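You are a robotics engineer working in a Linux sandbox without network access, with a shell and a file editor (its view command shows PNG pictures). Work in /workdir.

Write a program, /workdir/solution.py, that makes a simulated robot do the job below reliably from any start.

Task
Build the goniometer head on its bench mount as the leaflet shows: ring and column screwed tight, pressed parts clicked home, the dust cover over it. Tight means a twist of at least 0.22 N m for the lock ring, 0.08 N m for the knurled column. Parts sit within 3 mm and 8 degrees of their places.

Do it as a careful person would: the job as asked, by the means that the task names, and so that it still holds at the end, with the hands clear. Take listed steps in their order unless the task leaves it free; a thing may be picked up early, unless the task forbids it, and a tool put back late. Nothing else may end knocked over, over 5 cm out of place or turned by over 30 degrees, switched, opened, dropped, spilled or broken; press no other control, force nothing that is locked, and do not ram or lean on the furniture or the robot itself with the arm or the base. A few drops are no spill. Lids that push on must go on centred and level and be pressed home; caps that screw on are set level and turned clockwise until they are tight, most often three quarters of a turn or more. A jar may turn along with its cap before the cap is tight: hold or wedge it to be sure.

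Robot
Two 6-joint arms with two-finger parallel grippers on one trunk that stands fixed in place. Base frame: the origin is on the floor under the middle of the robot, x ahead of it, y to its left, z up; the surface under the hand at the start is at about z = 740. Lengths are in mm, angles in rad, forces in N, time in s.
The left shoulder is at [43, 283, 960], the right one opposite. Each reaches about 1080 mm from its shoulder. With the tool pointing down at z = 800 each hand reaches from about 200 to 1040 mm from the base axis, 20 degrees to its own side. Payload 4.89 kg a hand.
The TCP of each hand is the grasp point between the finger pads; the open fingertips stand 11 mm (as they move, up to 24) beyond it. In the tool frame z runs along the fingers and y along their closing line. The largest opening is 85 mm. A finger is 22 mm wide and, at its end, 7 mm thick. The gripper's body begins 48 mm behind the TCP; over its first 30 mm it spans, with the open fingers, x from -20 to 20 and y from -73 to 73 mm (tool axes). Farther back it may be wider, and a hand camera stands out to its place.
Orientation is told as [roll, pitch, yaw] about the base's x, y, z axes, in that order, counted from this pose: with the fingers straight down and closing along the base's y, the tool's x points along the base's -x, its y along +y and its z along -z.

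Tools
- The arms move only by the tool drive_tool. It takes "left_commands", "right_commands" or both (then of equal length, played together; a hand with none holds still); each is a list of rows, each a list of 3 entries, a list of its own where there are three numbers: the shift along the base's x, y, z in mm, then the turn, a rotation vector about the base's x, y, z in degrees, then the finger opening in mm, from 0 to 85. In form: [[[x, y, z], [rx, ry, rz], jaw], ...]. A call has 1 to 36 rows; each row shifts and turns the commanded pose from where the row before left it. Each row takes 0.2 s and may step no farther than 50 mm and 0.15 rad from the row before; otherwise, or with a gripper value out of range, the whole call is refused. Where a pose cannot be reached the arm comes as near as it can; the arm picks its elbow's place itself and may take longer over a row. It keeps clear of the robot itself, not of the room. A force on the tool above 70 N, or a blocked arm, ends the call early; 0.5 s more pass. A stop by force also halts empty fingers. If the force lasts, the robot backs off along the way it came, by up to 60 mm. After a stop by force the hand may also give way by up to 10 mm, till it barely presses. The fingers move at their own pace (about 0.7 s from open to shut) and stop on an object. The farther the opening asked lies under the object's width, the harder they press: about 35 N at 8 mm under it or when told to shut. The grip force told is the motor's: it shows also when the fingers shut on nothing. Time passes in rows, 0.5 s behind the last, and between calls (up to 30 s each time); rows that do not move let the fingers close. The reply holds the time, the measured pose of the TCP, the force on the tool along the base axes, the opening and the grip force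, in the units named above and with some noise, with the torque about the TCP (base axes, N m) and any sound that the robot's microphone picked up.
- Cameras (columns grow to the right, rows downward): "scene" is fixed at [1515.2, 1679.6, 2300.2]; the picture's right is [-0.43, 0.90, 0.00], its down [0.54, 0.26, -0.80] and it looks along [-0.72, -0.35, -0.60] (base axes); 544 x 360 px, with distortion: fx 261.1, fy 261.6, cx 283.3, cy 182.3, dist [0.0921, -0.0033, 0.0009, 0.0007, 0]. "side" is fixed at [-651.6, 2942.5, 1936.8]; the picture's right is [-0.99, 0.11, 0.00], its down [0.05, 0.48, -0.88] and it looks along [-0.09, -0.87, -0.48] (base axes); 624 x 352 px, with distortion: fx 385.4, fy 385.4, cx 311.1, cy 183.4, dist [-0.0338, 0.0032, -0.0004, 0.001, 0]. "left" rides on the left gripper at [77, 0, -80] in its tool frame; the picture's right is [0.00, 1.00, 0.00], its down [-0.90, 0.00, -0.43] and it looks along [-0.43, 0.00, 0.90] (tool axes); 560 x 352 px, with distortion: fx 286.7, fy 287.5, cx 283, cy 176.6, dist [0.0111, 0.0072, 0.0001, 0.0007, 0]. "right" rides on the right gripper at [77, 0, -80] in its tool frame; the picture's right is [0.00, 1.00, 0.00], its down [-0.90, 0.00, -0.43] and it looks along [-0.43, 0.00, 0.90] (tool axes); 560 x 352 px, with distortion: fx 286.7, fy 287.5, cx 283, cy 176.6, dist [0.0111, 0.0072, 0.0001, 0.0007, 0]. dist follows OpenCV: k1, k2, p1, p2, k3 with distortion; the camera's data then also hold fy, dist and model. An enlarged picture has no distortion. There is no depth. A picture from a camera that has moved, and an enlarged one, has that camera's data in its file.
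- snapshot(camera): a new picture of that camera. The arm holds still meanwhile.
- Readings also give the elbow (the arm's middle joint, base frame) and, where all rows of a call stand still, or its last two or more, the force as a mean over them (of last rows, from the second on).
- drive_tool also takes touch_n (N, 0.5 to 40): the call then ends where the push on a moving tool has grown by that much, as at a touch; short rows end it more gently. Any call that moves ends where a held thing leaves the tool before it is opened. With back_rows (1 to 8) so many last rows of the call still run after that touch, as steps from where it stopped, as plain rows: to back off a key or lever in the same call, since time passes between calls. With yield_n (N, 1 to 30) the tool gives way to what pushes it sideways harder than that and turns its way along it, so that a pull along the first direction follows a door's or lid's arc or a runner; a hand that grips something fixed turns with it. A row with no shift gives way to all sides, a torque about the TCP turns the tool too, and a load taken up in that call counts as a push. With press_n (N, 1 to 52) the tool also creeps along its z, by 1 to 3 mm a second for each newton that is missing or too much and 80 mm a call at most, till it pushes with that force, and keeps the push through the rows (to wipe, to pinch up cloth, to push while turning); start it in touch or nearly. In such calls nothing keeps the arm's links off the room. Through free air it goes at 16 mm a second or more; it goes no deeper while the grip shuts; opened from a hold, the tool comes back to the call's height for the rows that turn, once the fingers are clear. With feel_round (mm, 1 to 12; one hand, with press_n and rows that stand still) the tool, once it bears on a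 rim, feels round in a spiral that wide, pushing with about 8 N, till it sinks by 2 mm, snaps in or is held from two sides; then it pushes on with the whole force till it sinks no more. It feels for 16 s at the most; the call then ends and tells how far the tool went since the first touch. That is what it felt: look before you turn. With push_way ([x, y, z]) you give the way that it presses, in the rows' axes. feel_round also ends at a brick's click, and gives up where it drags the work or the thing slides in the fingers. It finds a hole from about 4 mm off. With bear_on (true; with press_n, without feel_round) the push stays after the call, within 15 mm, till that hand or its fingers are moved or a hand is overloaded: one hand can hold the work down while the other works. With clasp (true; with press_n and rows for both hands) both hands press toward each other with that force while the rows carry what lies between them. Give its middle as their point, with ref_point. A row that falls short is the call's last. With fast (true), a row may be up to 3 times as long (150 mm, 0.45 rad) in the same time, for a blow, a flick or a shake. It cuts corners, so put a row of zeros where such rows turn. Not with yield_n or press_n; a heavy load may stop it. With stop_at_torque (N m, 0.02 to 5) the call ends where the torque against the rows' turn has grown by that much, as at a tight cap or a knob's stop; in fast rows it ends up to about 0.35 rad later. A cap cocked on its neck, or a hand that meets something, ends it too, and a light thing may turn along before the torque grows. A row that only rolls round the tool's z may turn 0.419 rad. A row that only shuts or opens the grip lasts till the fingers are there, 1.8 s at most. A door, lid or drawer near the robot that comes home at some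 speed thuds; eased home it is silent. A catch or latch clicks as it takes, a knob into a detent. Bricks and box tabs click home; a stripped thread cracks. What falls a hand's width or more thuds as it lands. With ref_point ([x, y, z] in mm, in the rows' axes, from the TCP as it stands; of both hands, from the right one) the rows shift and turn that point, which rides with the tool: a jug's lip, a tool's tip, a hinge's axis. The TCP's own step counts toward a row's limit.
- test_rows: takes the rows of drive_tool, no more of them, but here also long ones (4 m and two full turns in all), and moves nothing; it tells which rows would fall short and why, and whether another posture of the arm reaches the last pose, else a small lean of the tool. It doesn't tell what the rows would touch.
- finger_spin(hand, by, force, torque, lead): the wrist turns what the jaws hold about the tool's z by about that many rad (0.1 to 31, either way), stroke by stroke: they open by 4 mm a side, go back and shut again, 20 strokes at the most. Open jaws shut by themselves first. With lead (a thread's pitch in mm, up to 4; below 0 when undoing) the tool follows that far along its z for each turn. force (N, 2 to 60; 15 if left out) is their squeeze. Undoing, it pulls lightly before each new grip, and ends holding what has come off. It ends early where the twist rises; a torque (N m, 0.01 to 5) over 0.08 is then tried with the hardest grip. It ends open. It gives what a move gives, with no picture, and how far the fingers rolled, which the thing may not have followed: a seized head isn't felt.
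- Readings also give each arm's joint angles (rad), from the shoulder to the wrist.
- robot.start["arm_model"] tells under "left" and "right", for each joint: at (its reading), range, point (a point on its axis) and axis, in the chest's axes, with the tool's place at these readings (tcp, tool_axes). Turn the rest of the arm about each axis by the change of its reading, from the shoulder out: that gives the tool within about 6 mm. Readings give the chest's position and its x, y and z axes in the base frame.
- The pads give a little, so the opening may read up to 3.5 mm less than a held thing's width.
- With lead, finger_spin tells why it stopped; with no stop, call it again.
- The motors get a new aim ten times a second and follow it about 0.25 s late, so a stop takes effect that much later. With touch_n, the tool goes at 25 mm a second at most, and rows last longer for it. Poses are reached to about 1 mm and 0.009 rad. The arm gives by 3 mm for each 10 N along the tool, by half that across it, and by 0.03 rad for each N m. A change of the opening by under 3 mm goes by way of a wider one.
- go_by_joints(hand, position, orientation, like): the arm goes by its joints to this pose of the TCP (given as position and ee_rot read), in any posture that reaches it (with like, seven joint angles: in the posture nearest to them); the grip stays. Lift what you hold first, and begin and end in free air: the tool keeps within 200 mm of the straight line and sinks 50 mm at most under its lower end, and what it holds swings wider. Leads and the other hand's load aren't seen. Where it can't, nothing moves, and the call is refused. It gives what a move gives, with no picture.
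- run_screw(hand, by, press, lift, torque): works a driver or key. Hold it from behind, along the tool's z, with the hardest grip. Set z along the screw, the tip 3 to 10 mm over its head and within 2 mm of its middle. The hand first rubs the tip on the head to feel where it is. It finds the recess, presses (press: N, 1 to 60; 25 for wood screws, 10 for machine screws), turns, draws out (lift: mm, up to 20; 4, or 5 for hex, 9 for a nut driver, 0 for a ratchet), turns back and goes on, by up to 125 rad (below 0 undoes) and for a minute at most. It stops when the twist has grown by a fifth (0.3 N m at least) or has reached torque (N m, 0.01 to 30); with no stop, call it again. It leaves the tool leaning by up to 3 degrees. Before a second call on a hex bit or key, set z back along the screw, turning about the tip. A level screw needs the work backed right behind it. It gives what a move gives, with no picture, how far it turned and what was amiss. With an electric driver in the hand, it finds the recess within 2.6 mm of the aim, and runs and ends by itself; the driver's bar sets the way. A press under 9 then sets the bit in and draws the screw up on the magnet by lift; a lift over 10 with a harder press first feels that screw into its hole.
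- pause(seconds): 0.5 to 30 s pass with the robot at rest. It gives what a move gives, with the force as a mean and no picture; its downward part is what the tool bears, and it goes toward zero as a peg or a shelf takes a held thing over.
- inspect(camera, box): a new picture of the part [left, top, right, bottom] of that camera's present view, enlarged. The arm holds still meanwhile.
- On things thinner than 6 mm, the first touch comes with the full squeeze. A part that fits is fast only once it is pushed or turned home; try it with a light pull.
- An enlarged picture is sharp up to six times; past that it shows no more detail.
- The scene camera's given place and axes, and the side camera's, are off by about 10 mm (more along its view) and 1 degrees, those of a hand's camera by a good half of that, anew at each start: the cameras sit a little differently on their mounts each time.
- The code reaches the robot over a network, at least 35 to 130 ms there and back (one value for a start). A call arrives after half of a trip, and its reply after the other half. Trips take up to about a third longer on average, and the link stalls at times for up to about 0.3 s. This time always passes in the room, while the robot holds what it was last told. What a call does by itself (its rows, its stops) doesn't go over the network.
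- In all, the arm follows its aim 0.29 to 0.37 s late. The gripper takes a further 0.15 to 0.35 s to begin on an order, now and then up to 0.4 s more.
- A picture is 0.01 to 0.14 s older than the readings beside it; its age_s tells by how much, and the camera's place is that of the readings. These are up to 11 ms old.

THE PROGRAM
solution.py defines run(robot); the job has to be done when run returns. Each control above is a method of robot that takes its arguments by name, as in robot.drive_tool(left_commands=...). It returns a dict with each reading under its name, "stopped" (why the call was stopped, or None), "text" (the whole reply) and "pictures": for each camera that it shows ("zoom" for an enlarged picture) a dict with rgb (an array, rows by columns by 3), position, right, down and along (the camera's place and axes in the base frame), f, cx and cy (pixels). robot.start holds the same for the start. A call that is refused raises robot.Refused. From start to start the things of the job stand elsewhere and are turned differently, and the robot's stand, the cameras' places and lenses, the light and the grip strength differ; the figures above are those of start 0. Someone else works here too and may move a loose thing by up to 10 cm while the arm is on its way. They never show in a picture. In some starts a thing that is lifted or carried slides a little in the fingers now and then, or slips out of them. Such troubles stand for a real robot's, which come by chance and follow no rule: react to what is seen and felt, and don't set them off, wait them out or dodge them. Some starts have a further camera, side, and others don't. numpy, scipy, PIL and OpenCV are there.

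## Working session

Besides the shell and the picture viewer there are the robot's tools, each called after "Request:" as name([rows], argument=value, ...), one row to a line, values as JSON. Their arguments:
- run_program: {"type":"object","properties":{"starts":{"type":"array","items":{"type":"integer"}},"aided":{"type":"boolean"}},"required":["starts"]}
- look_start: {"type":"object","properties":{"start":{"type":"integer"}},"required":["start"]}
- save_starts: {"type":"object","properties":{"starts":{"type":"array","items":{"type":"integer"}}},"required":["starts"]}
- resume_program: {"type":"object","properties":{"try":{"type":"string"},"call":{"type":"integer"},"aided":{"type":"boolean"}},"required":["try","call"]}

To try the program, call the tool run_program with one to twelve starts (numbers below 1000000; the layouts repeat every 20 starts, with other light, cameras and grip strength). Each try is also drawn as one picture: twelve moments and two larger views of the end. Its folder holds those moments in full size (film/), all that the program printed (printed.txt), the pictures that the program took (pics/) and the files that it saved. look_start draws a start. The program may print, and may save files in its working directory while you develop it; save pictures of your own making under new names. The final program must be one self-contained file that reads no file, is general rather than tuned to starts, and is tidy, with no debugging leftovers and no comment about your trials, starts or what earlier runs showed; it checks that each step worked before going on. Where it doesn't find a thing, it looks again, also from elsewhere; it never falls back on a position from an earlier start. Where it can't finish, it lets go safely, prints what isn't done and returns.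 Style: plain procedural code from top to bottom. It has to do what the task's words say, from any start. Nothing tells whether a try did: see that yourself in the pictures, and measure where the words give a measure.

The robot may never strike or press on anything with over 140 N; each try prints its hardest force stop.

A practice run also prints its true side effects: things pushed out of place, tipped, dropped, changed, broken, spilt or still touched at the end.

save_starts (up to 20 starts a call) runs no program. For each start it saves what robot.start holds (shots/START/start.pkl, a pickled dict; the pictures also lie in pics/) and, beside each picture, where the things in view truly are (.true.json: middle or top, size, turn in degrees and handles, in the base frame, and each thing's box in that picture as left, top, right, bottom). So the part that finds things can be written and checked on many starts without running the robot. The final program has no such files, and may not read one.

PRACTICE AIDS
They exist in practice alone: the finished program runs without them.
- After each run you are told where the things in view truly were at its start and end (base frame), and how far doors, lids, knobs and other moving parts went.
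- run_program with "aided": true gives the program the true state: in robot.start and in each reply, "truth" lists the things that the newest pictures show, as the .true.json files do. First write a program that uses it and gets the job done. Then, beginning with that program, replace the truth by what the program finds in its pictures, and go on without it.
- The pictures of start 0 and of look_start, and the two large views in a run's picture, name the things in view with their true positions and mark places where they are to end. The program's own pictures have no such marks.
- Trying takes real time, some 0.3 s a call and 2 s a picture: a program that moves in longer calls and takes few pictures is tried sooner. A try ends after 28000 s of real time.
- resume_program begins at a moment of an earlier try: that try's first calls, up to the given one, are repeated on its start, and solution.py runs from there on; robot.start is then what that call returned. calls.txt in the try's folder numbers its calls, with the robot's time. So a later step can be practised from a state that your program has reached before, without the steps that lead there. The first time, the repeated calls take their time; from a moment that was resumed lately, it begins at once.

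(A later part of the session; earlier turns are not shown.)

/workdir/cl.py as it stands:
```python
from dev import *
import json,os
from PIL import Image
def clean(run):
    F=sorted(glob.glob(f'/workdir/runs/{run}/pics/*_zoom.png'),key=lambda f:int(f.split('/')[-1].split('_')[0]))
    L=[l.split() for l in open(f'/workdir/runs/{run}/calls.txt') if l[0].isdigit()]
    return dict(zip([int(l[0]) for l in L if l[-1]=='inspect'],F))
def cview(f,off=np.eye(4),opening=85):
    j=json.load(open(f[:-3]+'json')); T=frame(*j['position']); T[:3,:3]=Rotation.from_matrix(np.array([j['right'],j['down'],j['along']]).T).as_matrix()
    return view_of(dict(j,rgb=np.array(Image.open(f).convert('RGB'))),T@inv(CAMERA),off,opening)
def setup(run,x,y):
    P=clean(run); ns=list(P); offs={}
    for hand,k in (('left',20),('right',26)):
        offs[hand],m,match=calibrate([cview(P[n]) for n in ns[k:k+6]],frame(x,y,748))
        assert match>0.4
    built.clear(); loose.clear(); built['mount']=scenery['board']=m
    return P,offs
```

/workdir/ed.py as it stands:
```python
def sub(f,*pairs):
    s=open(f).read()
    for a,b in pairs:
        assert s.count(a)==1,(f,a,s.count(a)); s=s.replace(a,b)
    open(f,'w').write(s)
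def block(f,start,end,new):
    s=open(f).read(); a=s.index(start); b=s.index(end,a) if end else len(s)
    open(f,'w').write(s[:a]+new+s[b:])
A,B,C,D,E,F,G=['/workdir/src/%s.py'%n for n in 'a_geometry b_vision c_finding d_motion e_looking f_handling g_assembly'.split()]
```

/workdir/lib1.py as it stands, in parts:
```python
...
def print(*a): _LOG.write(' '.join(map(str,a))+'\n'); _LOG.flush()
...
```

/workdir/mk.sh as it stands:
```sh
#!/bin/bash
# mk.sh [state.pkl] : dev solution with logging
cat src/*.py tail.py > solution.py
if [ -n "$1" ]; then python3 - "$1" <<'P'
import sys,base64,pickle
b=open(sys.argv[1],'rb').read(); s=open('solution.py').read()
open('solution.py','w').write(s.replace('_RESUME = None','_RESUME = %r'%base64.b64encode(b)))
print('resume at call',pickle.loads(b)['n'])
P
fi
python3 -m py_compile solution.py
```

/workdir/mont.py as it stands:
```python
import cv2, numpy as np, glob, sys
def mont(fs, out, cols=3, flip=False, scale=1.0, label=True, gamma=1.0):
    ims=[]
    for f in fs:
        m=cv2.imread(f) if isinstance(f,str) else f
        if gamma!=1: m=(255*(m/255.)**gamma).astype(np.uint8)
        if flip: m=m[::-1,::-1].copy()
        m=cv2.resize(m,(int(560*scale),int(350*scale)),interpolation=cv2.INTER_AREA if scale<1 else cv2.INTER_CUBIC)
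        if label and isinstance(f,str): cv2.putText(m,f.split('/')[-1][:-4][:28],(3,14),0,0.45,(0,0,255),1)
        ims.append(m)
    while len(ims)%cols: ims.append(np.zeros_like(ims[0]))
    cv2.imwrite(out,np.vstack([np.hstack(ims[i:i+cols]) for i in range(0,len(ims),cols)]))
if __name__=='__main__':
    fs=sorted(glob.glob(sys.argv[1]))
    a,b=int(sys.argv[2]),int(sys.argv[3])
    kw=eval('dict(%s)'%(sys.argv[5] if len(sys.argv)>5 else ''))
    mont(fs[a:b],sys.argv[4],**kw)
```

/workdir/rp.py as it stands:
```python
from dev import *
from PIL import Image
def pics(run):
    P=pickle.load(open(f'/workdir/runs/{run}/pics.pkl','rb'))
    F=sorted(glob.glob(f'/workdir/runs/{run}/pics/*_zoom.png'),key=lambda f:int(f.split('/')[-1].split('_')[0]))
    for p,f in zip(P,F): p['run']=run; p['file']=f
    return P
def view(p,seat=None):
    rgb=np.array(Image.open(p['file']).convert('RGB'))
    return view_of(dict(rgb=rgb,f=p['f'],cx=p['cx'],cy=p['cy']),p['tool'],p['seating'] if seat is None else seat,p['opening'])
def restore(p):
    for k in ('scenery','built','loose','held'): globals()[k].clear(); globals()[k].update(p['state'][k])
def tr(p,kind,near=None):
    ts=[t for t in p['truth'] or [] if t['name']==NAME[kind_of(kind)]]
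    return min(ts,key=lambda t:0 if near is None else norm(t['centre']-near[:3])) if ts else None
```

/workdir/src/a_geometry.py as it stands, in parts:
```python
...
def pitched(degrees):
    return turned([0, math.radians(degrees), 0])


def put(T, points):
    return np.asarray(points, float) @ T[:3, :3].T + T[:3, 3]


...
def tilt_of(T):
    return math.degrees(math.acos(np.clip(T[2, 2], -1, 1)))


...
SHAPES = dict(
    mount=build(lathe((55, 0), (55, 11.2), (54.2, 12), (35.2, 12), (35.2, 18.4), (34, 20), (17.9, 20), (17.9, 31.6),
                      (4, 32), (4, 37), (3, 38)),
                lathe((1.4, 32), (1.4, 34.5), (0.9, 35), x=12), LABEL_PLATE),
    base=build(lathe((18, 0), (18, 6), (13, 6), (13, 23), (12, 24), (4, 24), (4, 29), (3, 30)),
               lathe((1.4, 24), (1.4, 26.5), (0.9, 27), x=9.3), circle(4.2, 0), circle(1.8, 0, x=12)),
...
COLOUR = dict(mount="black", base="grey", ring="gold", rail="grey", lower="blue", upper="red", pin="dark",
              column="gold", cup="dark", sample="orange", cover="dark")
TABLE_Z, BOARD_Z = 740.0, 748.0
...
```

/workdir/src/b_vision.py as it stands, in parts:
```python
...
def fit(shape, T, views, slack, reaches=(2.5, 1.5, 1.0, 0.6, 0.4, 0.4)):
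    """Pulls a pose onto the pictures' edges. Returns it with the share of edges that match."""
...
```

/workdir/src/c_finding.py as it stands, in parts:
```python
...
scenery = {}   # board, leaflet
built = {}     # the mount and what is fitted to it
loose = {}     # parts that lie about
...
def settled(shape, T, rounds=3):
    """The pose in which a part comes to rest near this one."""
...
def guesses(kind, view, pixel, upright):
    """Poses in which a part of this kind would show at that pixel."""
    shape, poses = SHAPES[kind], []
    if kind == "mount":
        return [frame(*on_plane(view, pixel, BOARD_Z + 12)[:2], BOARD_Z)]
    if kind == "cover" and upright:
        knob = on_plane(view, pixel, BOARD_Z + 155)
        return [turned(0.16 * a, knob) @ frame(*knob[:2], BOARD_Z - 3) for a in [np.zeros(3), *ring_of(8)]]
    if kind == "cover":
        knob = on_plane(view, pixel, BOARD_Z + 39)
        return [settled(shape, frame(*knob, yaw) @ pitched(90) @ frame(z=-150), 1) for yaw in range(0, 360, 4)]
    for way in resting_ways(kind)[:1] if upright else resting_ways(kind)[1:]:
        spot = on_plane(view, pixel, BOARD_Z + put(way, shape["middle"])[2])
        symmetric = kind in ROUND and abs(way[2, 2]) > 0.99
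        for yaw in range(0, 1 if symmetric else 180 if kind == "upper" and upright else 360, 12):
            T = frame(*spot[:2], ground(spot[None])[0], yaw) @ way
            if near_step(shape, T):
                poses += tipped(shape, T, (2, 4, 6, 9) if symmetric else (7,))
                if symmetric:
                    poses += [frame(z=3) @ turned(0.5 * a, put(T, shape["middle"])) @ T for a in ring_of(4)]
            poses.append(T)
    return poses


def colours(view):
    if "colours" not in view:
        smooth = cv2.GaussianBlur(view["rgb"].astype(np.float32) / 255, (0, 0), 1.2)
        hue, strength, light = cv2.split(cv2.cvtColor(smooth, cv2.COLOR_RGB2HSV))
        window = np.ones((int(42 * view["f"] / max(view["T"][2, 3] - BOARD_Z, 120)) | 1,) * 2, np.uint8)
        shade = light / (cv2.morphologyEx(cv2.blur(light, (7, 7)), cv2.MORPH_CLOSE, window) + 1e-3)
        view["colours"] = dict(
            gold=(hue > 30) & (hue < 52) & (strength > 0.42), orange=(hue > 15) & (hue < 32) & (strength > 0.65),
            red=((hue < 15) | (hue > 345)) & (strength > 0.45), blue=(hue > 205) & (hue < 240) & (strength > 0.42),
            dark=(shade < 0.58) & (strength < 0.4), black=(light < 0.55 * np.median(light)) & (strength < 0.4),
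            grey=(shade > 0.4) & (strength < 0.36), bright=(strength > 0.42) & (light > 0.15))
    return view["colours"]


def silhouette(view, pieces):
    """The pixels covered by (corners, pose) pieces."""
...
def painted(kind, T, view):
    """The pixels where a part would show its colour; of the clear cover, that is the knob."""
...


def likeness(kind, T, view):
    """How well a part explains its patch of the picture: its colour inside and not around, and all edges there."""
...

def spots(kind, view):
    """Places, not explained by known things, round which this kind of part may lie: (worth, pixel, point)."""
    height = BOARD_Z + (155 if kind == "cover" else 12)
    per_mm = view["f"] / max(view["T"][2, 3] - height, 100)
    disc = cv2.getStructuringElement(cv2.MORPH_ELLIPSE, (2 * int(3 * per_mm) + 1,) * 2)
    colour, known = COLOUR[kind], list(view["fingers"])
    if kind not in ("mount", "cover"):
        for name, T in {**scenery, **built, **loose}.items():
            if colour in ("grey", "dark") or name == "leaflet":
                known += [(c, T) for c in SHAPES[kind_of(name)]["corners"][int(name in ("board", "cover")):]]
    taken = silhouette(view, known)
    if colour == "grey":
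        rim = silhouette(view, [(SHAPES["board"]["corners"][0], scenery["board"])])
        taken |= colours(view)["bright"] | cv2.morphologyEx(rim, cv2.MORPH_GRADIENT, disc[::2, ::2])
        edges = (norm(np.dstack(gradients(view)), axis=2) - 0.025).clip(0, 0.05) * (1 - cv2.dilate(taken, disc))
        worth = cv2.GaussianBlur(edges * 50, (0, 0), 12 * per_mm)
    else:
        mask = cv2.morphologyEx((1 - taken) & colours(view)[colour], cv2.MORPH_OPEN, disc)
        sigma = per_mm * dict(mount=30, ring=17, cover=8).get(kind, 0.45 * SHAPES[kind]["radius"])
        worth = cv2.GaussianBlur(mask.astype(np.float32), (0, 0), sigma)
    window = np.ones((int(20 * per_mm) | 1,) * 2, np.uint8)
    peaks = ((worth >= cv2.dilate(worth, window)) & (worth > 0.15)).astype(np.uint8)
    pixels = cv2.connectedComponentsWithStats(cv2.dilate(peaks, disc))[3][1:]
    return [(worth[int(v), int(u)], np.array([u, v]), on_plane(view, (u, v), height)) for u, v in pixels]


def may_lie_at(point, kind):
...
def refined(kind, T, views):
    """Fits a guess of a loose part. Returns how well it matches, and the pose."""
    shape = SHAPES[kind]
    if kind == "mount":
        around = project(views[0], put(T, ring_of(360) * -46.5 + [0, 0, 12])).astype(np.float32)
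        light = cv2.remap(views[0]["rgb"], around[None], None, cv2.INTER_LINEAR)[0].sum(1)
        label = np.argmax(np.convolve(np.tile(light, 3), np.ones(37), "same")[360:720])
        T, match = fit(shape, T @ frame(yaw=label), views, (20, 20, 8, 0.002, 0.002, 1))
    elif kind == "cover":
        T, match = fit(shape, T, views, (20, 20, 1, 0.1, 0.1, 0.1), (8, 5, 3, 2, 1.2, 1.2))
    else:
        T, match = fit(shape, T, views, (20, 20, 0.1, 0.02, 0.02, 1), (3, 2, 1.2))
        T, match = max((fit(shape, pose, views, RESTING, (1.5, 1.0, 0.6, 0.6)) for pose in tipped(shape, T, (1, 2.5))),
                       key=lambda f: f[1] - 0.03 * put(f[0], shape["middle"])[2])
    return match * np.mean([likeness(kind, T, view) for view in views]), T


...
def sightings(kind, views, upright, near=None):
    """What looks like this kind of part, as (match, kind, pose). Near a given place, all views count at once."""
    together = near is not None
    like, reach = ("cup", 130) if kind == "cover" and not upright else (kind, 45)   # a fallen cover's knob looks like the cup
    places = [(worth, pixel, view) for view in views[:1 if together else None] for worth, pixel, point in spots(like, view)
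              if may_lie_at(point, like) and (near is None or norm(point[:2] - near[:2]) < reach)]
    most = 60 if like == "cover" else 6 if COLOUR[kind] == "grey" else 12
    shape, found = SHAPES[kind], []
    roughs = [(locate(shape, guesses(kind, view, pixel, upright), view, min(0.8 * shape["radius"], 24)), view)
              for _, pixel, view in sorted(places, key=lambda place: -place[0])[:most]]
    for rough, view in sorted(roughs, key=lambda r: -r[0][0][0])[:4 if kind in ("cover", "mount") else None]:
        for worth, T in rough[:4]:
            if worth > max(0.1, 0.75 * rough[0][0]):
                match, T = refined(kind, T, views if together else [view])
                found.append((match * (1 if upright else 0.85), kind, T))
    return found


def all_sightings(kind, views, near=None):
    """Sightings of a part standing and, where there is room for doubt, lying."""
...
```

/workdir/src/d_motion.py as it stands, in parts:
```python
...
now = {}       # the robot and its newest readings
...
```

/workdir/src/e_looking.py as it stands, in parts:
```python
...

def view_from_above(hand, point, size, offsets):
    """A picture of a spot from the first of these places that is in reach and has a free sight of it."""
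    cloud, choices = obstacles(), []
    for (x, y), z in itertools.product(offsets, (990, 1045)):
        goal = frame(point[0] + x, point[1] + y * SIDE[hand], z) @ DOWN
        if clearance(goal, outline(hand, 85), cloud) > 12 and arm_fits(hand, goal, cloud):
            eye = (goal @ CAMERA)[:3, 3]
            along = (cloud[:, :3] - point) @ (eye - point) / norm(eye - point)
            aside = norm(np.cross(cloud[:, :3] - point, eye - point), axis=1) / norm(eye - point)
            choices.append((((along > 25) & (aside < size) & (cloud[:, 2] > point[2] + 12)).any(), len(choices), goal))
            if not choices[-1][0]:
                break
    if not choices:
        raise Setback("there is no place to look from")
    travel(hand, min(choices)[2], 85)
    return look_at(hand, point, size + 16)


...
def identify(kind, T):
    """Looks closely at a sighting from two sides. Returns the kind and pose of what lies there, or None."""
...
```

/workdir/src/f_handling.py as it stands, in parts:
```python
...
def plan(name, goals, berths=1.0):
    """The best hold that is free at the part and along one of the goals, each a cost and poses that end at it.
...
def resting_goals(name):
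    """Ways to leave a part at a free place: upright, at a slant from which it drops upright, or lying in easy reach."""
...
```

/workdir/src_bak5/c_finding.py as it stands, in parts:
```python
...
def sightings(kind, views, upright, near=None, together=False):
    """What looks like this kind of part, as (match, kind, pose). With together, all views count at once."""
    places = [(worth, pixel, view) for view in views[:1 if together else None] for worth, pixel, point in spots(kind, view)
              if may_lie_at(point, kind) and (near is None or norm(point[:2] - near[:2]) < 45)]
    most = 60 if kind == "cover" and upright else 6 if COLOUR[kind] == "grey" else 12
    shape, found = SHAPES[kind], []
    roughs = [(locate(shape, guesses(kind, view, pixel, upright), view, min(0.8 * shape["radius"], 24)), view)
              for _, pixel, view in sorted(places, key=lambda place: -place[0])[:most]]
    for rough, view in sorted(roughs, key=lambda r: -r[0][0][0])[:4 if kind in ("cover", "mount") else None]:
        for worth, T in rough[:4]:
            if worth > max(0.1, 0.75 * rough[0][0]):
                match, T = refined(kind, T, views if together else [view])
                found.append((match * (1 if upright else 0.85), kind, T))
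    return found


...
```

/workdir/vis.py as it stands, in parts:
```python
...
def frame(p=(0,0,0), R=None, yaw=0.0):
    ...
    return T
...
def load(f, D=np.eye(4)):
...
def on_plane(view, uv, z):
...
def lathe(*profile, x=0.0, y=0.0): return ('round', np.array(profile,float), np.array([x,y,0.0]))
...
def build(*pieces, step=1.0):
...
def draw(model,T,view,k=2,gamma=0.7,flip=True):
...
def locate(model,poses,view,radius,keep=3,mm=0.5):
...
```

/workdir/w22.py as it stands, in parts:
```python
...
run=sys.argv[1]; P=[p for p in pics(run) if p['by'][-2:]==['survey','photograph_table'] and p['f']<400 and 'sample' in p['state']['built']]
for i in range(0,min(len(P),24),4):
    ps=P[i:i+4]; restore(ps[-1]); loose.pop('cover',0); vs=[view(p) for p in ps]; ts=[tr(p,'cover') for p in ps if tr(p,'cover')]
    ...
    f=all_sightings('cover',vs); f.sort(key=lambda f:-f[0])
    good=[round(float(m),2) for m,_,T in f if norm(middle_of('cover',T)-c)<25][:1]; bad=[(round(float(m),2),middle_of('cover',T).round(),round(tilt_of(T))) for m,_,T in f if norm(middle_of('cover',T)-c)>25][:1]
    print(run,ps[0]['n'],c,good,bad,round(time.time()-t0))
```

View /workdir/v.png

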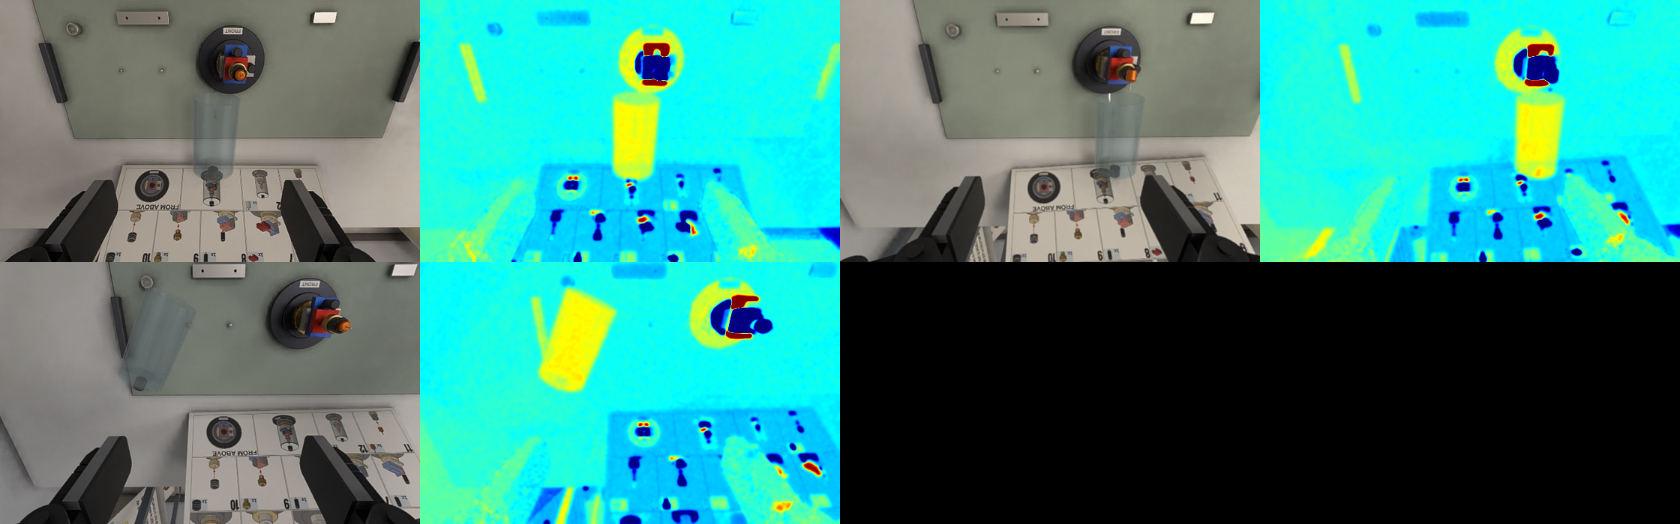

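```bash
cd /workdir && export OMP_NUM_THREADS=1 OPENBLAS_NUM_THREADS=1; cat > e10.py <<'E'
exec(open('/workdir/ed.py').read())
sub(A,('''sample="orange", cover="dark")''','''sample="orange", cover="dark", lying_cover="clear")'''))
sub(C,('''        knob = on_plane(view, pixel, BOARD_Z + 39)
        return [settled(shape, frame(*knob, yaw) @ pitched(90) @ frame(z=-150), 1) for yaw in range(0, 360, 4)]''',
'''        middle = on_plane(view, pixel, BOARD_Z + 39)
        return [settled(shape, frame(*middle, yaw) @ pitched(90) @ frame(z=-70), 1) for yaw in range(0, 360, 4)]'''),
('''        view["colours"] = dict(
''','''        tint = np.log((smooth[..., 2] + 0.04) / (smooth[..., 0] + 0.04))
        view["colours"] = dict(
'''),
('''bright=(strength > 0.42) & (light > 0.15))''','''bright=(strength > 0.42) & (light > 0.15),
            clear=np.abs(tint - np.median(tint) - 0.15) < 0.09)'''),
('''    height = BOARD_Z + (155 if kind == "cover" else 12)''','''    height = BOARD_Z + dict(cover=155, lying_cover=39).get(kind, 12)'''),
('''            if colour in ("grey", "dark") or name == "leaflet":''','''            if colour in ("grey", "dark") or name == ("mount" if colour == "clear" else "leaflet"):'''),
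('''        sigma = per_mm * dict(mount=30, ring=17, cover=8).get(kind, 0.45 * SHAPES[kind]["radius"])''',
'''        sigma = per_mm * (dict(mount=30, ring=17, cover=8, lying_cover=35).get(kind) or 0.45 * SHAPES[kind]["radius"])'''),
('''    like, reach = ("cup", 130) if kind == "cover" and not upright else (kind, 45)   # a fallen cover's knob looks like the cup
''','''    like = "lying_cover" if kind == "cover" and not upright else kind
'''),
('''near[:2]) < reach)]''','''near[:2]) < 45)]'''))
E
python3 e10.py; ./mk.sh; sed -i 's/min(len(P),24)/min(len(P),12)/' w22.py; for r in 034_start425 034_start433 034_start429; do timeout 170 python3 -u w22.py $r; done
```

```text
034_start425 586 [754. -59. 787.] [0.06] [(0.07, array([721., -57., 778.]), 85)] 1
034_start425 610 [754. -59. 787.] [0.12] [(0.11, array([ 883., -295.,  816.]), 4)] 1
034_start425 634 [754. -59. 787.] [0.3] [(0.2, array([727., -61., 783.]), 90)] 1
034_start433 668 [754.  44. 787.] [0.17] [(0.04, array([602., 120., 815.]), 3)] 1
034_start433 692 [754.  44. 787.] [0.06] [(0.13, array([616.,  53., 813.]), 18)] 1
034_start433 716 [754.  44. 787.] [0.03] [(0.07, array([813., -46., 809.]), 9)] 1
034_start429 801 [ 715. -224.  787.] [0.04] [(0.07, array([658.,  72., 815.]), 20)] 1
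034_start429 825 [ 715. -224.  787.] [0.54] [(0.05, array([598., -48., 811.]), 3)] 1
034_start429 849 [ 715. -224.  787.] [0.0] [(0.04, array([653.,  -7., 818.]), 11)] 1
```

```bash
cd /workdir && export OMP_NUM_THREADS=1 OPENBLAS_NUM_THREADS=1; cat > w31.py <<'E'
from rp import *
ims=[]; shape=SHAPES['cover']
for run in ['034_start425','034_start433','034_start429']:
  P=[p for p in pics(run) if p['by'][-2:]==['survey','photograph_table'] and p['f']<400 and 'sample' in p['state']['built']][:8]
  for p in P:
    restore(p); loose.pop('cover',0); v=view(p)
    for worth,pixel,point in spots('lying_cover',v):
        if not may_lie_at(point,'lying_cover'): continue
        rough=locate(shape,guesses('cover',v,pixel,False),v,24); out=[]
        for w,T in rough[:4]:
            T,m=fit(shape,T,[v],(20,20,1,.1,.1,.1),(8,5,3,2,1.2,1.2))
            tube=silhouette(v,[(shape['corners'][0],T)])>0; kn=painted('cover',T,v)>0
            out.append('%.2f m%.2f L%.2f c%.2f d%.2f %d'%(w,m,likeness('cover',T,v),colours(v)['clear'][tube].mean(),colours(v)['dark'][kn].mean() if kn.any() else -1,np.degrees(np.arctan2(T[1,2],T[0,2]))))
        print(run[-3:],p['n'],round(float(worth),2),point.round()[:2],' | '.join(out))
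        if worth>0.4 and len(ims)<9: ims.append(cv2.resize(draw([(shape,fit(shape,rough[0][1],[v],(20,20,1,.1,.1,.1),(8,5,3,2,1.2,1.2))[0])],v),(560,350)))
ims+=[ims[0]*0]*(-len(ims)%3)
cv2.imwrite('v.png',np.vstack([np.hstack(ims[i:i+3]) for i in range(0,len(ims),3)]))
E
python3 w31.py
```

```text
425 586 0.74 [758. -63.] 0.11 m0.60 L0.11 c0.98 d0.43 -1 | 0.11 m0.36 L0.03 c0.98 d0.20 -2 | 0.10 m0.63 L0.00 c0.98 d-1.00 177 | 0.10 m0.36 L0.11 c0.90 d0.33 -4
425 591 0.63 [740. -58.] 0.20 m0.57 L0.09 c0.94 d0.98 -2 | 0.19 m0.57 L0.09 c0.94 d0.98 -2 | 0.16 m0.35 L0.23 c0.86 d0.46 177 | 0.15 m0.51 L0.12 c0.94 d0.99 177
425 598 0.3 [708. -63.] 0.20 m0.34 L0.00 c0.65 d0.00 -60 | 0.19 m0.39 L0.00 c0.62 d0.00 -51 | 0.19 m0.25 L0.00 c0.60 d0.00 -56 | 0.19 m0.27 L0.00 c0.57 d0.00 -65
425 603 0.27 [731. -63.] 0.19 m0.24 L0.00 c0.66 d0.13 13 | 0.18 m0.25 L0.00 c0.66 d0.13 13 | 0.17 m0.30 L0.00 c0.52 d0.00 0 | 0.16 m0.22 L0.00 c0.66 d0.00 -166
425 610 0.74 [738. -61.] 0.17 m0.50 L0.29 c0.94 d0.27 -2 | 0.16 m0.31 L0.00 c0.81 d0.00 -7 | 0.15 m0.46 L0.16 c0.94 d0.19 177 | 0.14 m0.28 L0.01 c0.82 d0.01 172
425 615 0.68 [739. -57.] 0.17 m0.39 L0.00 c0.91 d0.00 0 | 0.15 m0.35 L0.17 c0.90 d0.32 179 | 0.13 m0.37 L0.00 c0.91 d0.00 1 | 0.12 m0.40 L0.00 c0.91 d0.00 0
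425 627 0.37 [744. -65.] 0.23 m0.43 L0.00 c0.73 d0.90 -3 | 0.19 m0.29 L0.00 c0.75 d0.95 0 | 0.18 m0.25 L0.00 c0.75 d0.00 -179 | 0.17 m0.40 L0.00 c0.72 d0.00 176
433 668 0.71 [742.  40.] 0.21 m0.59 L0.34 c0.93 d0.24 3 | 0.18 m0.39 L0.00 c0.86 d0.00 -2 | 0.16 m0.31 L0.00 c0.84 d0.00 175 | 0.14 m0.59 L0.29 c0.93 d0.21 3
433 673 0.64 [741.  45.] 0.16 m0.43 L0.00 c0.94 d0.00 3 | 0.16 m0.43 L0.00 c0.93 d0.00 3 | 0.15 m0.38 L0.46 c0.93 d0.71 -176 | 0.13 m0.38 L0.46 c0.93 d0.71 -176
433 692 0.69 [740.  42.] 0.18 m0.33 L0.00 c0.87 d0.00 0 | 0.15 m0.34 L0.03 c0.87 d0.04 -179 | 0.14 m0.32 L0.00 c0.89 d0.00 -2 | 0.13 m0.33 L0.00 c0.87 d0.00 0
433 697 0.73 [740.  46.] 0.14 m0.38 L0.00 c0.83 d0.00 10 | 0.12 m0.35 L0.08 c0.83 d0.10 -169 | 0.12 m0.21 L0.16 c0.79 d0.16 -2 | 0.12 m0.47 L0.15 c0.91 d0.15 4
433 704 0.2 [709.  58.] 0.27 m0.54 L0.00 c0.64 d0.52 0 | 0.24 m0.52 L0.00 c0.64 d0.00 179 | 0.24 m0.63 L0.00 c0.60 d0.29 3 | 0.24 m0.52 L0.00 c0.64 d0.00 179
429 806 0.76 [ 703. -224.] 0.20 m0.54 L0.09 c0.94 d0.09 -26 | 0.16 m0.48 L0.00 c0.94 d0.00 153 | 0.15 m0.30 L0.00 c0.77 d0.00 0 | 0.15 m0.28 L0.03 c0.77 d0.03 -177
429 813 0.22 [ 684. -173.] 0.09 m0.29 L0.00 c0.10 d0.00 -73 | 0.08 m0.35 L0.00 c0.09 d0.00 -70 | 0.07 m0.20 L0.00 c0.12 d0.00 96 | 0.07 m0.25 L0.00 c0.12 d-1.00 -80
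429 818 0.55 [ 705. -221.] 0.25 m0.52 L0.00 c0.92 d0.50 -26 | 0.24 m0.52 L0.00 c0.92 d0.50 -26 | 0.23 m0.47 L0.00 c0.92 d0.00 153 | 0.21 m0.47 L0.00 c0.92 d0.00 153
429 825 0.79 [ 700. -223.] 0.19 m0.42 L0.00 c0.95 d0.00 -26 | 0.16 m0.44 L0.00 c0.96 d0.00 -26 | 0.16 m0.41 L0.00 c0.96 d0.00 153 | 0.14 m0.40 L0.00 c0.95 d0.00 153
429 830 0.68 [ 703. -218.] 0.23 m0.71 L0.90 c0.94 d0.72 -26 | 0.18 m0.71 L0.90 c0.94 d0.72 -26 | 0.18 m0.64 L0.00 c0.94 d0.00 152 | 0.15 m0.64 L0.00 c0.94 d0.00 152
429 837 0.21 [ 659. -232.] 0.16 m0.22 L0.00 c0.39 d0.79 -6 | 0.16 m0.23 L0.00 c0.55 d0.90 -21 | 0.15 m0.23 L0.00 c0.39 d0.43 -10 | 0.15 m0.33 L0.00 c0.51 d0.00 -176
429 842 0.47 [ 700. -218.] 0.18 m0.32 L0.00 c0.65 d0.00 117 | 0.18 m0.36 L0.00 c0.58 d0.00 85 | 0.18 m0.21 L0.00 c0.65 d0.00 117 | 0.18 m0.51 L0.00 c0.86 d0.43 -26
```

View /workdir/v.png

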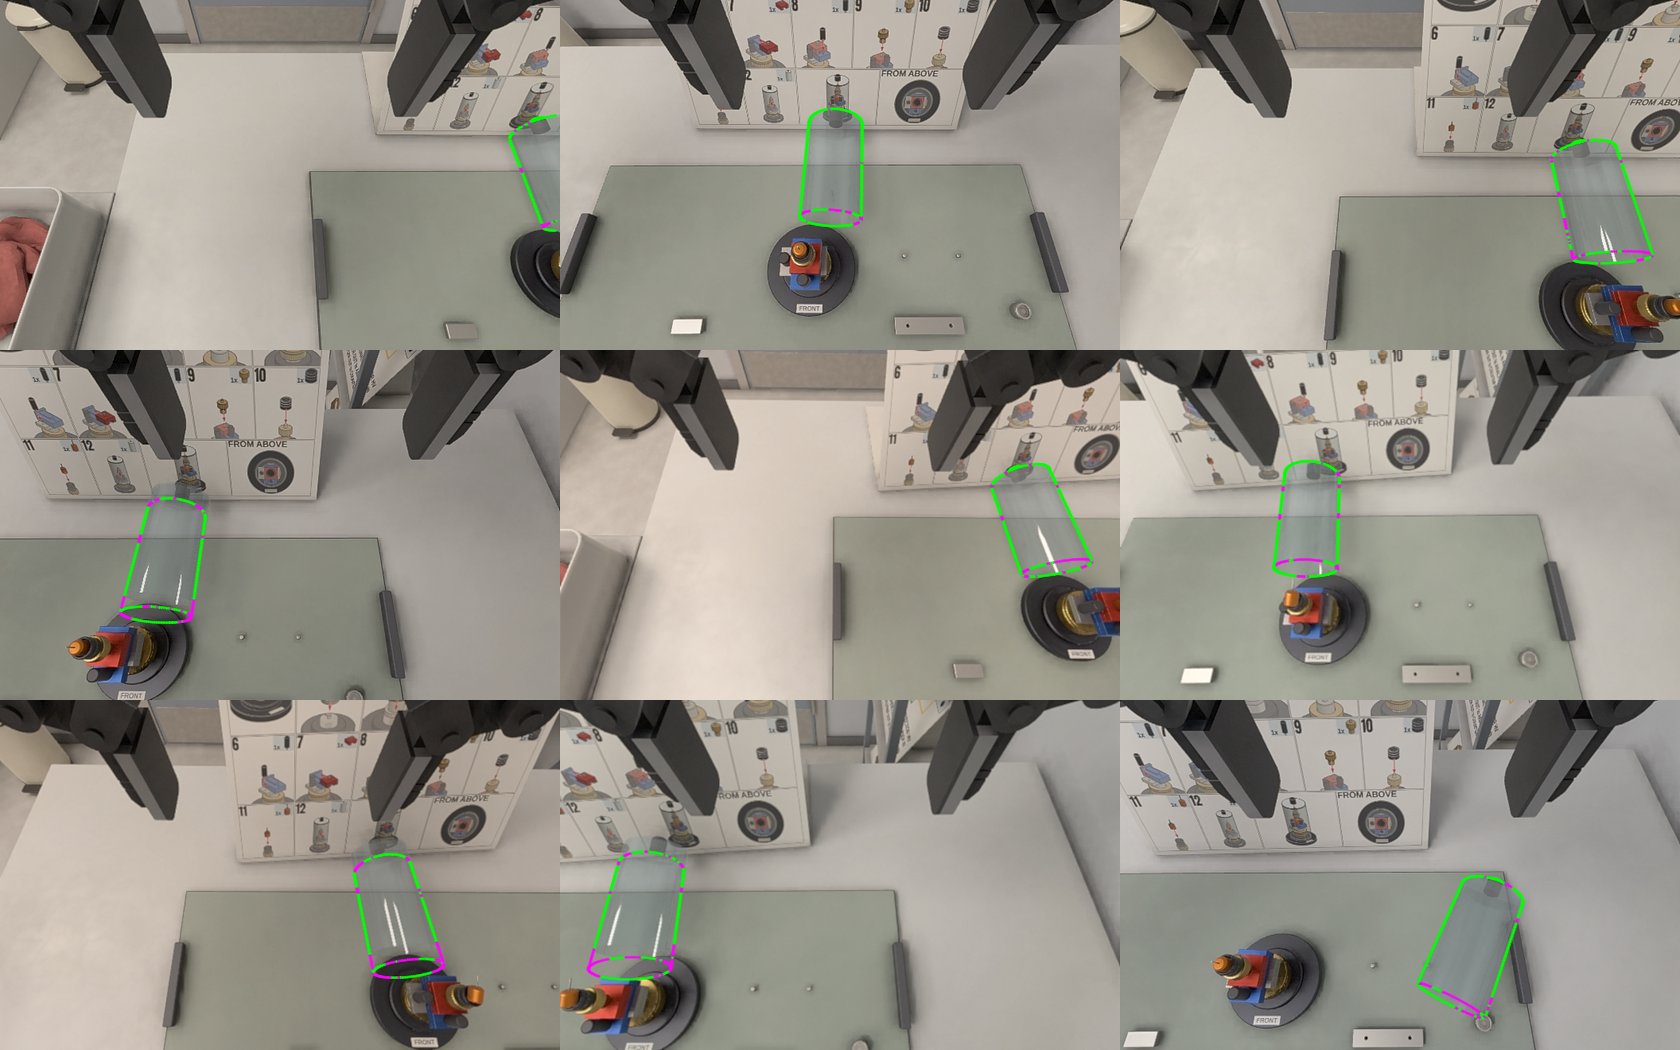

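```bash
cd /workdir && export OMP_NUM_THREADS=1 OPENBLAS_NUM_THREADS=1; cat > e10.py <<'E'
exec(open('/workdir/ed.py').read())
sub(C,('''def spots(kind, view):''','''def tinted(T, view):
    """How well a lying cover explains the picture: its tint inside and not around, and the dark knob at the right end."""
    tube, knob = (silhouette(view, [(corners, T)]) for corners in SHAPES["cover"]["corners"])
    free = silhouette(view, view["fingers"] + [(SHAPES["mount"]["corners"][0], built["mount"])]) == 0
    around = (tube == 0) & (cv2.distanceTransform(1 - tube, cv2.DIST_L2, 3) < 0.15 * math.sqrt(tube.sum()))
    within, beside, dark = (colours(view)[colour][free & (mask > 0)].sum() / max(mask.sum(), 1)
                            for colour, mask in (("clear", tube), ("clear", around), ("dark", knob)))
    return max(2 * (within - beside) - 1, 0) * (0.7 + 0.3 * dark)


def spots(kind, view):'''),
('''(8, 5, 3, 2, 1.2, 1.2))
    else:''','''(8, 5, 3, 2, 1.2, 1.2))
        if tilt_of(T) > 50:
            return match * np.mean([tinted(T, view) for view in views]), T
    else:'''),
('''view, min(0.8 * shape["radius"], 24)), view)
''','''view, reach), view)
'''),
('''    shape, found = SHAPES[kind], []
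    roughs''','''    shape, found = SHAPES[kind], []
    reach = 10 if like == "lying_cover" else min(0.8 * shape["radius"], 24)
    roughs'''))
E
python3 e10.py; ./mk.sh; sed -i 's/min(len(P),12)/min(len(P),20)/' w22.py; sed -i 's/good=\[round(float(m),2) for/good=[(round(float(m),2),put(T,(0,0,80)).round(),T[:3,2].round(2)) for/' w22.py; for r in 034_start425 034_start433 034_start429; do timeout 170 python3 -u w22.py $r; done; cat w24.py | head -30
```

```text
from cl import *
import dev
P,offs=setup('033_start417',670,20); m0=built['mount']
ims=[]
for a,b,dx in ((335,337,0),(401,403,2),(490,492,3),(555,557,5),(619,621,6),(635,637,6),(669,671,6),(689,691,6)):
    built['mount']=frame(dx,dx/6)@m0
    for n in ORDER[:5]: built[n]=seat_of(n)
    vs=[cview(P[n],offs['right']) for n in (b,a)]
    pt=on_plane(vs[0],spots('upper',vs[0])[0][1],762)
    dev.two_views=lambda *a: vs
    t=time.time(); r=identify('upper',frame(*pt[:2],752))
    if r is None: print(a,None); continue
    T=r[1]; print(a,round(tilt_of(T)),round(support(SHAPES['upper'],T,vs)),middle_of('upper',T).round(1),round(time.time()-t))
    ims+=[cv2.resize(draw([(SHAPES['upper'],T)],v)[:,105:455],(350,350)) for v in vs]
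ims+=[ims[0]*0]*(-len(ims)%4)
cv2.imwrite('v.png',np.vstack([np.hstack(ims[i:i+4]) for i in range(0,len(ims),4)]))Traceback (most recent call last):
  File "/workdir/w22.py", line 9, in <module>
    f=all_sightings('cover',vs); f.sort(key=lambda f:-f[0])
  File "<string>", line 683, in all_sightings
  File "<string>", line 670, in sightings
  File "<string>", line 600, in refined
  File "<string>", line 546, in tinted
ValueError: too many values to unpack (expected 2)
Traceback (most recent call last):
  File "/workdir/w22.py", line 9, in <module>
    f=all_sightings('cover',vs); f.sort(key=lambda f:-f[0])
  File "<string>", line 683, in all_sightings
  File "<string>", line 670, in sightings
  File "<string>", line 600, in refined
  File "<string>", line 546, in tinted
ValueError: too many values to unpack (expected 2)
Traceback (most recent call last):
  File "/workdir/w22.py", line 9, in <module>
    f=all_sightings('cover',vs); f.sort(key=lambda f:-f[0])
  File "<string>", line 683, in all_sightings
  File "<string>", line 670, in sightings
  File "<string>", line 600, in refined
  File "<string>", line 546, in tinted
ValueError: too many values to unpack (expected 2)
```

```bash
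cd /workdir && export OMP_NUM_THREADS=1 OPENBLAS_NUM_THREADS=1; sed -i 's/for corners in SHAPES\["cover"\]\["corners"\])/for corners in SHAPES["cover"]["corners"][:2])/' src/c_finding.py; ./mk.sh; for r in 034_start425 034_start433 034_start429; do timeout 170 python3 -u w22.py $r; done
```

```text
034_start425 586 [754. -59. 787.] [(0.39, array([757., -58., 780.]), array([ 1.  , -0.05,  0.02]))] [(0.05, array([631., -38., 815.]), 24)] 1
034_start425 610 [754. -59. 787.] [(0.33, array([756., -55., 781.]), array([ 1.  , -0.05, -0.  ]))] [(0.11, array([ 883., -295.,  816.]), 4)] 1
034_start425 634 [754. -59. 787.] [(0.36, array([753., -61., 785.]), array([ 1.  , -0.03,  0.03]))] [(0.14, array([729., -61., 782.]), 89)] 1
034_start425 658 [754. -59. 787.] [(0.16, array([772., -57., 779.]), array([ 1.  , -0.02, -0.07]))] [(0.09, array([730., -55., 778.]), 81)] 1
034_start425 682 [754. -59. 787.] [(0.28, array([755., -57., 786.]), array([ 1.  , -0.04,  0.01]))] [(0.09, array([605., -14., 804.]), 12)] 1
034_start433 668 [754.  44. 787.] [(0.31, array([757.,  40., 783.]), array([ 1.  ,  0.06, -0.  ]))] [(0.04, array([602., 120., 815.]), 3)] 1
034_start433 692 [754.  44. 787.] [(0.3, array([756.,  42., 782.]), array([ 1.  ,  0.06, -0.  ]))] [(0.13, array([616.,  53., 813.]), 18)] 1
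034_start433 716 [754.  44. 787.] [(0.3, array([737.,  41., 781.]), array([-1.  , -0.07, -0.03]))] [(0.07, array([813., -46., 809.]), 9)] 1
034_start433 745 [754.  44. 787.] [(0.3, array([737.,  40., 782.]), array([-1.  , -0.06, -0.  ]))] [(0.15, array([ 910., -200.,  811.]), 10)] 1
034_start433 769 [754.  44. 787.] [(0.26, array([757.,  49., 783.]), array([1.  , 0.09, 0.  ]))] [(0.07, array([607.,   9., 805.]), 24)] 1
034_start429 801 [ 715. -224.  787.] [(0.28, array([ 716., -225.,  785.]), array([ 0.9 , -0.44,  0.01]))] [(0.07, array([658.,  72., 815.]), 20)] 1
034_start429 825 [ 715. -224.  787.] [(0.39, array([ 714., -224.,  786.]), array([ 0.89, -0.45,  0.01]))] [(0.05, array([598., -48., 811.]), 3)] 1
034_start429 849 [ 715. -224.  787.] [(0.25, array([ 714., -226.,  784.]), array([ 0.89, -0.46, -0.02]))] [(0.04, array([653.,  -7., 818.]), 11)] 1
034_start429 873 [ 715. -224.  787.] [(0.28, array([ 714., -224.,  786.]), array([ 0.89, -0.46, -0.  ]))] [(0.13, array([ 890., -139.,  816.]), 2)] 1
034_start429 897 [ 715. -224.  787.] [(0.24, array([ 714., -224.,  786.]), array([ 0.89, -0.46,  0.03]))] [(0.13, array([ 686., -210.,  789.]), 93)] 1
```

```bash
cd /workdir && export OMP_NUM_THREADS=1 OPENBLAS_NUM_THREADS=1; cat > w32.py <<'E'
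from rp import *
import dev
P=[p for p in pics('034_start429') if 'view_from_above' in p['by'] and 'sample' in p['state']['built']]
for a,b in zip(P[::2],P[1::2]):
    restore(b); t=tr(b,'cover') or tr(a,'cover')
    if not t: continue
    c=np.array(t['centre']); vs=[view(b),view(a)]; dev.two_views=lambda *a: vs
    for flip in (0,180):
        g=frame(*c,-26+flip)@pitched(90)@frame(z=-80+flip/9) if c[2]<800 else frame(*c[:2],748)
        r=identify('cover',g); print(a['n'],c,flip,r and (put(r[1],(0,0,80)).round(),r[1][:3,2].round(2)))
st=pickle.load(open('shots/5/start.pkl','rb')); now.update(st)
for run in ['034_start425','034_start433']:
    P=[p for p in pics(run) if p['by'][-2:]==['survey','photograph_table'] and p['f']<400 and 'sample' in p['state']['built']][:4]
    restore(P[-1]); loose.clear(); loose['cover']=max(all_sightings('cover',[view(p) for p in P]),key=lambda f:f[0])[2]
    print('leaflet',scenery['leaflet'][:3,3])
    for k in range(2):
        t=time.time(); goals=resting_goals('cover'); ch=plan('cover',goals) or plan('cover',goals,0.4)
        print(run,ch and (ch[0],(loose['cover']@ch[1])[:3,2:].T.round(2).tolist(),ch[4][:3,2:].T.round(2).tolist()),time.time()-t)
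        if not ch or tilt_of(ch[4])<40: break
        loose['cover']=ch[4]
E
python3 w32.py
```

```text
780 [ 854. -282.  824.] 0 (array([ 854., -282.,  824.]), array([ 0.11, -0.03,  0.99]))
780 [ 854. -282.  824.] 180 (array([ 854., -282.,  824.]), array([ 0.11, -0.03,  0.99]))
917 [ 715. -224.  787.] 0 (array([ 714., -224.,  787.]), array([ 0.89, -0.45, -0.  ]))
917 [ 715. -224.  787.] 180 (array([ 698., -216.,  787.]), array([-0.89,  0.45, -0.  ]))
934 [ 499. -183.  820.] 0 (array([ 499., -183.,  820.]), array([-0., -0.,  1.]))
934 [ 499. -183.  820.] 180 (array([ 499., -183.,  820.]), array([-0., -0.,  1.]))
leaflet [800.18 -45.11 740.  ]
034_start425 ('right', [[0.02, -0.0, -1.0], [790.07, -59.84, 790.74]], [[1.0, 0.0, 0.0], [388.8, -240.0, 778.95]]) 0.6698944568634033
034_start425 ('right', [[-0.87, -0.0, -0.5], [518.03, -240.0, 781.97]], [[0.0, 0.0, 1.0], [460.0, -240.0, 740.0]]) 0.6667027473449707
leaflet [807.05  49.49 740.  ]
034_start433 ('left', [[-0.0, -0.0, -1.0], [793.87, 42.76, 792.19]], [[0.0, -1.0, 0.0], [720.0, 291.2, 786.95]]) 0.6120855808258057
034_start433 ('left', [[-0.0, 0.71, -0.71], [720.0, 160.81, 789.1]], [[0.0, 0.0, 1.0], [720.0, 220.0, 748.0]]) 0.741093635559082
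```

```bash
cd /workdir && export OMP_NUM_THREADS=1 OPENBLAS_NUM_THREADS=1; cat > w33.py <<'E'
from rp import *
KNOB=build(lathe((10,141),(10,160)))
for run in ['034_start425','034_start433','034_start429']:
  P=[p for p in pics(run) if (p['by'][-2:]==['survey','photograph_table'] and p['f']<400 or p['n'] in (917,919,920) and run[-3:]=='429') and 'sample' in p['state']['built']]
  for p in P[:20]+P[-2:]:
    restore(p); loose.pop('cover',0); v=view(p)
    f=sightings('cover',[v],False)
    if not f: continue
    m,_,T=max(f,key=lambda f:f[0])
    if m<0.15: continue
    if T[0,2]<0: T=T@frame(z=141)@pitched(180)
    print(run[-3:],p['n'],round(m,2),[(round(fit(KNOB,X,[v],(3,3,.1,.01,.01,.01),(4,2.5,1.5,1.2))[1],2),round(float(colours(v)['dark'][silhouette(v,[(KNOB['corners'][0],X)])>0].mean()),2)) for X in (T,T@frame(z=141)@pitched(180))])
E
python3 w33.py 2>/dev/null
```

```text
425 586 0.36 [(0.54, 0.19), (0.0, nan)]
425 591 0.39 [(0.5, 0.8), (0.12, 0.38)]
425 610 0.28 [(0.55, 0.11), (0.17, 0.06)]
425 615 0.33 [(0.5, 0.71), (0.39, 0.0)]
425 634 0.36 [(0.52, 0.27), (0.24, 0.21)]
425 639 0.31 [(0.62, 0.3), (0.57, 0.03)]
425 675 0.16 [(0.5, 0.96), (0.12, 0.0)]
425 682 0.27 [(0.47, 0.04), (0.23, 0.16)]
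425 687 0.28 [(0.49, 0.22), (0.37, 0.0)]
425 795 0.18 [(0.51, 0.96), (0.19, 0.0)]
433 668 0.31 [(0.43, 0.09), (0.25, 0.49)]
433 673 0.23 [(0.53, 0.08), (0.24, 0.25)]
433 692 0.3 [(0.45, 0.07), (0.22, 0.66)]
433 697 0.23 [(0.5, 0.05), (0.07, 0.0)]
433 716 0.3 [(0.51, 0.25), (0.39, 0.81)]
433 728 0.18 [(0.33, 0.09), (0.21, 0.0)]
433 745 0.3 [(0.43, 0.2), (0.31, 0.72)]
433 750 0.22 [(0.55, 0.11), (0.08, 0.15)]
433 769 0.22 [(0.44, 0.12), (0.2, 0.49)]
433 774 0.26 [(0.59, 0.51), (0.0, 0.0)]
433 853 0.16 [(0.3, 0.07), (0.21, 0.0)]
429 806 0.26 [(0.63, 0.03), (0.06, 0.0)]
429 818 0.28 [(0.57, 0.33), (0.12, 0.0)]
429 825 0.2 [(0.7, 0.0), (0.09, 0.0)]
429 830 0.39 [(0.64, 0.22), (0.4, 0.0)]
429 854 0.25 [(0.71, 0.0), (0.12, 0.0)]
429 878 0.28 [(0.62, 0.07), (0.23, 0.0)]
429 890 0.24 [(0.58, 0.31), (0.11, 0.0)]
429 909 0.22 [(0.71, 0.37), (0.08, 0.0)]
429 914 0.24 [(0.55, 0.0), (0.07, 0.0)]
429 917 0.33 [(0.77, 0.01), (0.03, 0.0)]
429 919 0.18 [(0.38, 0.0), (0.0, nan)]
```

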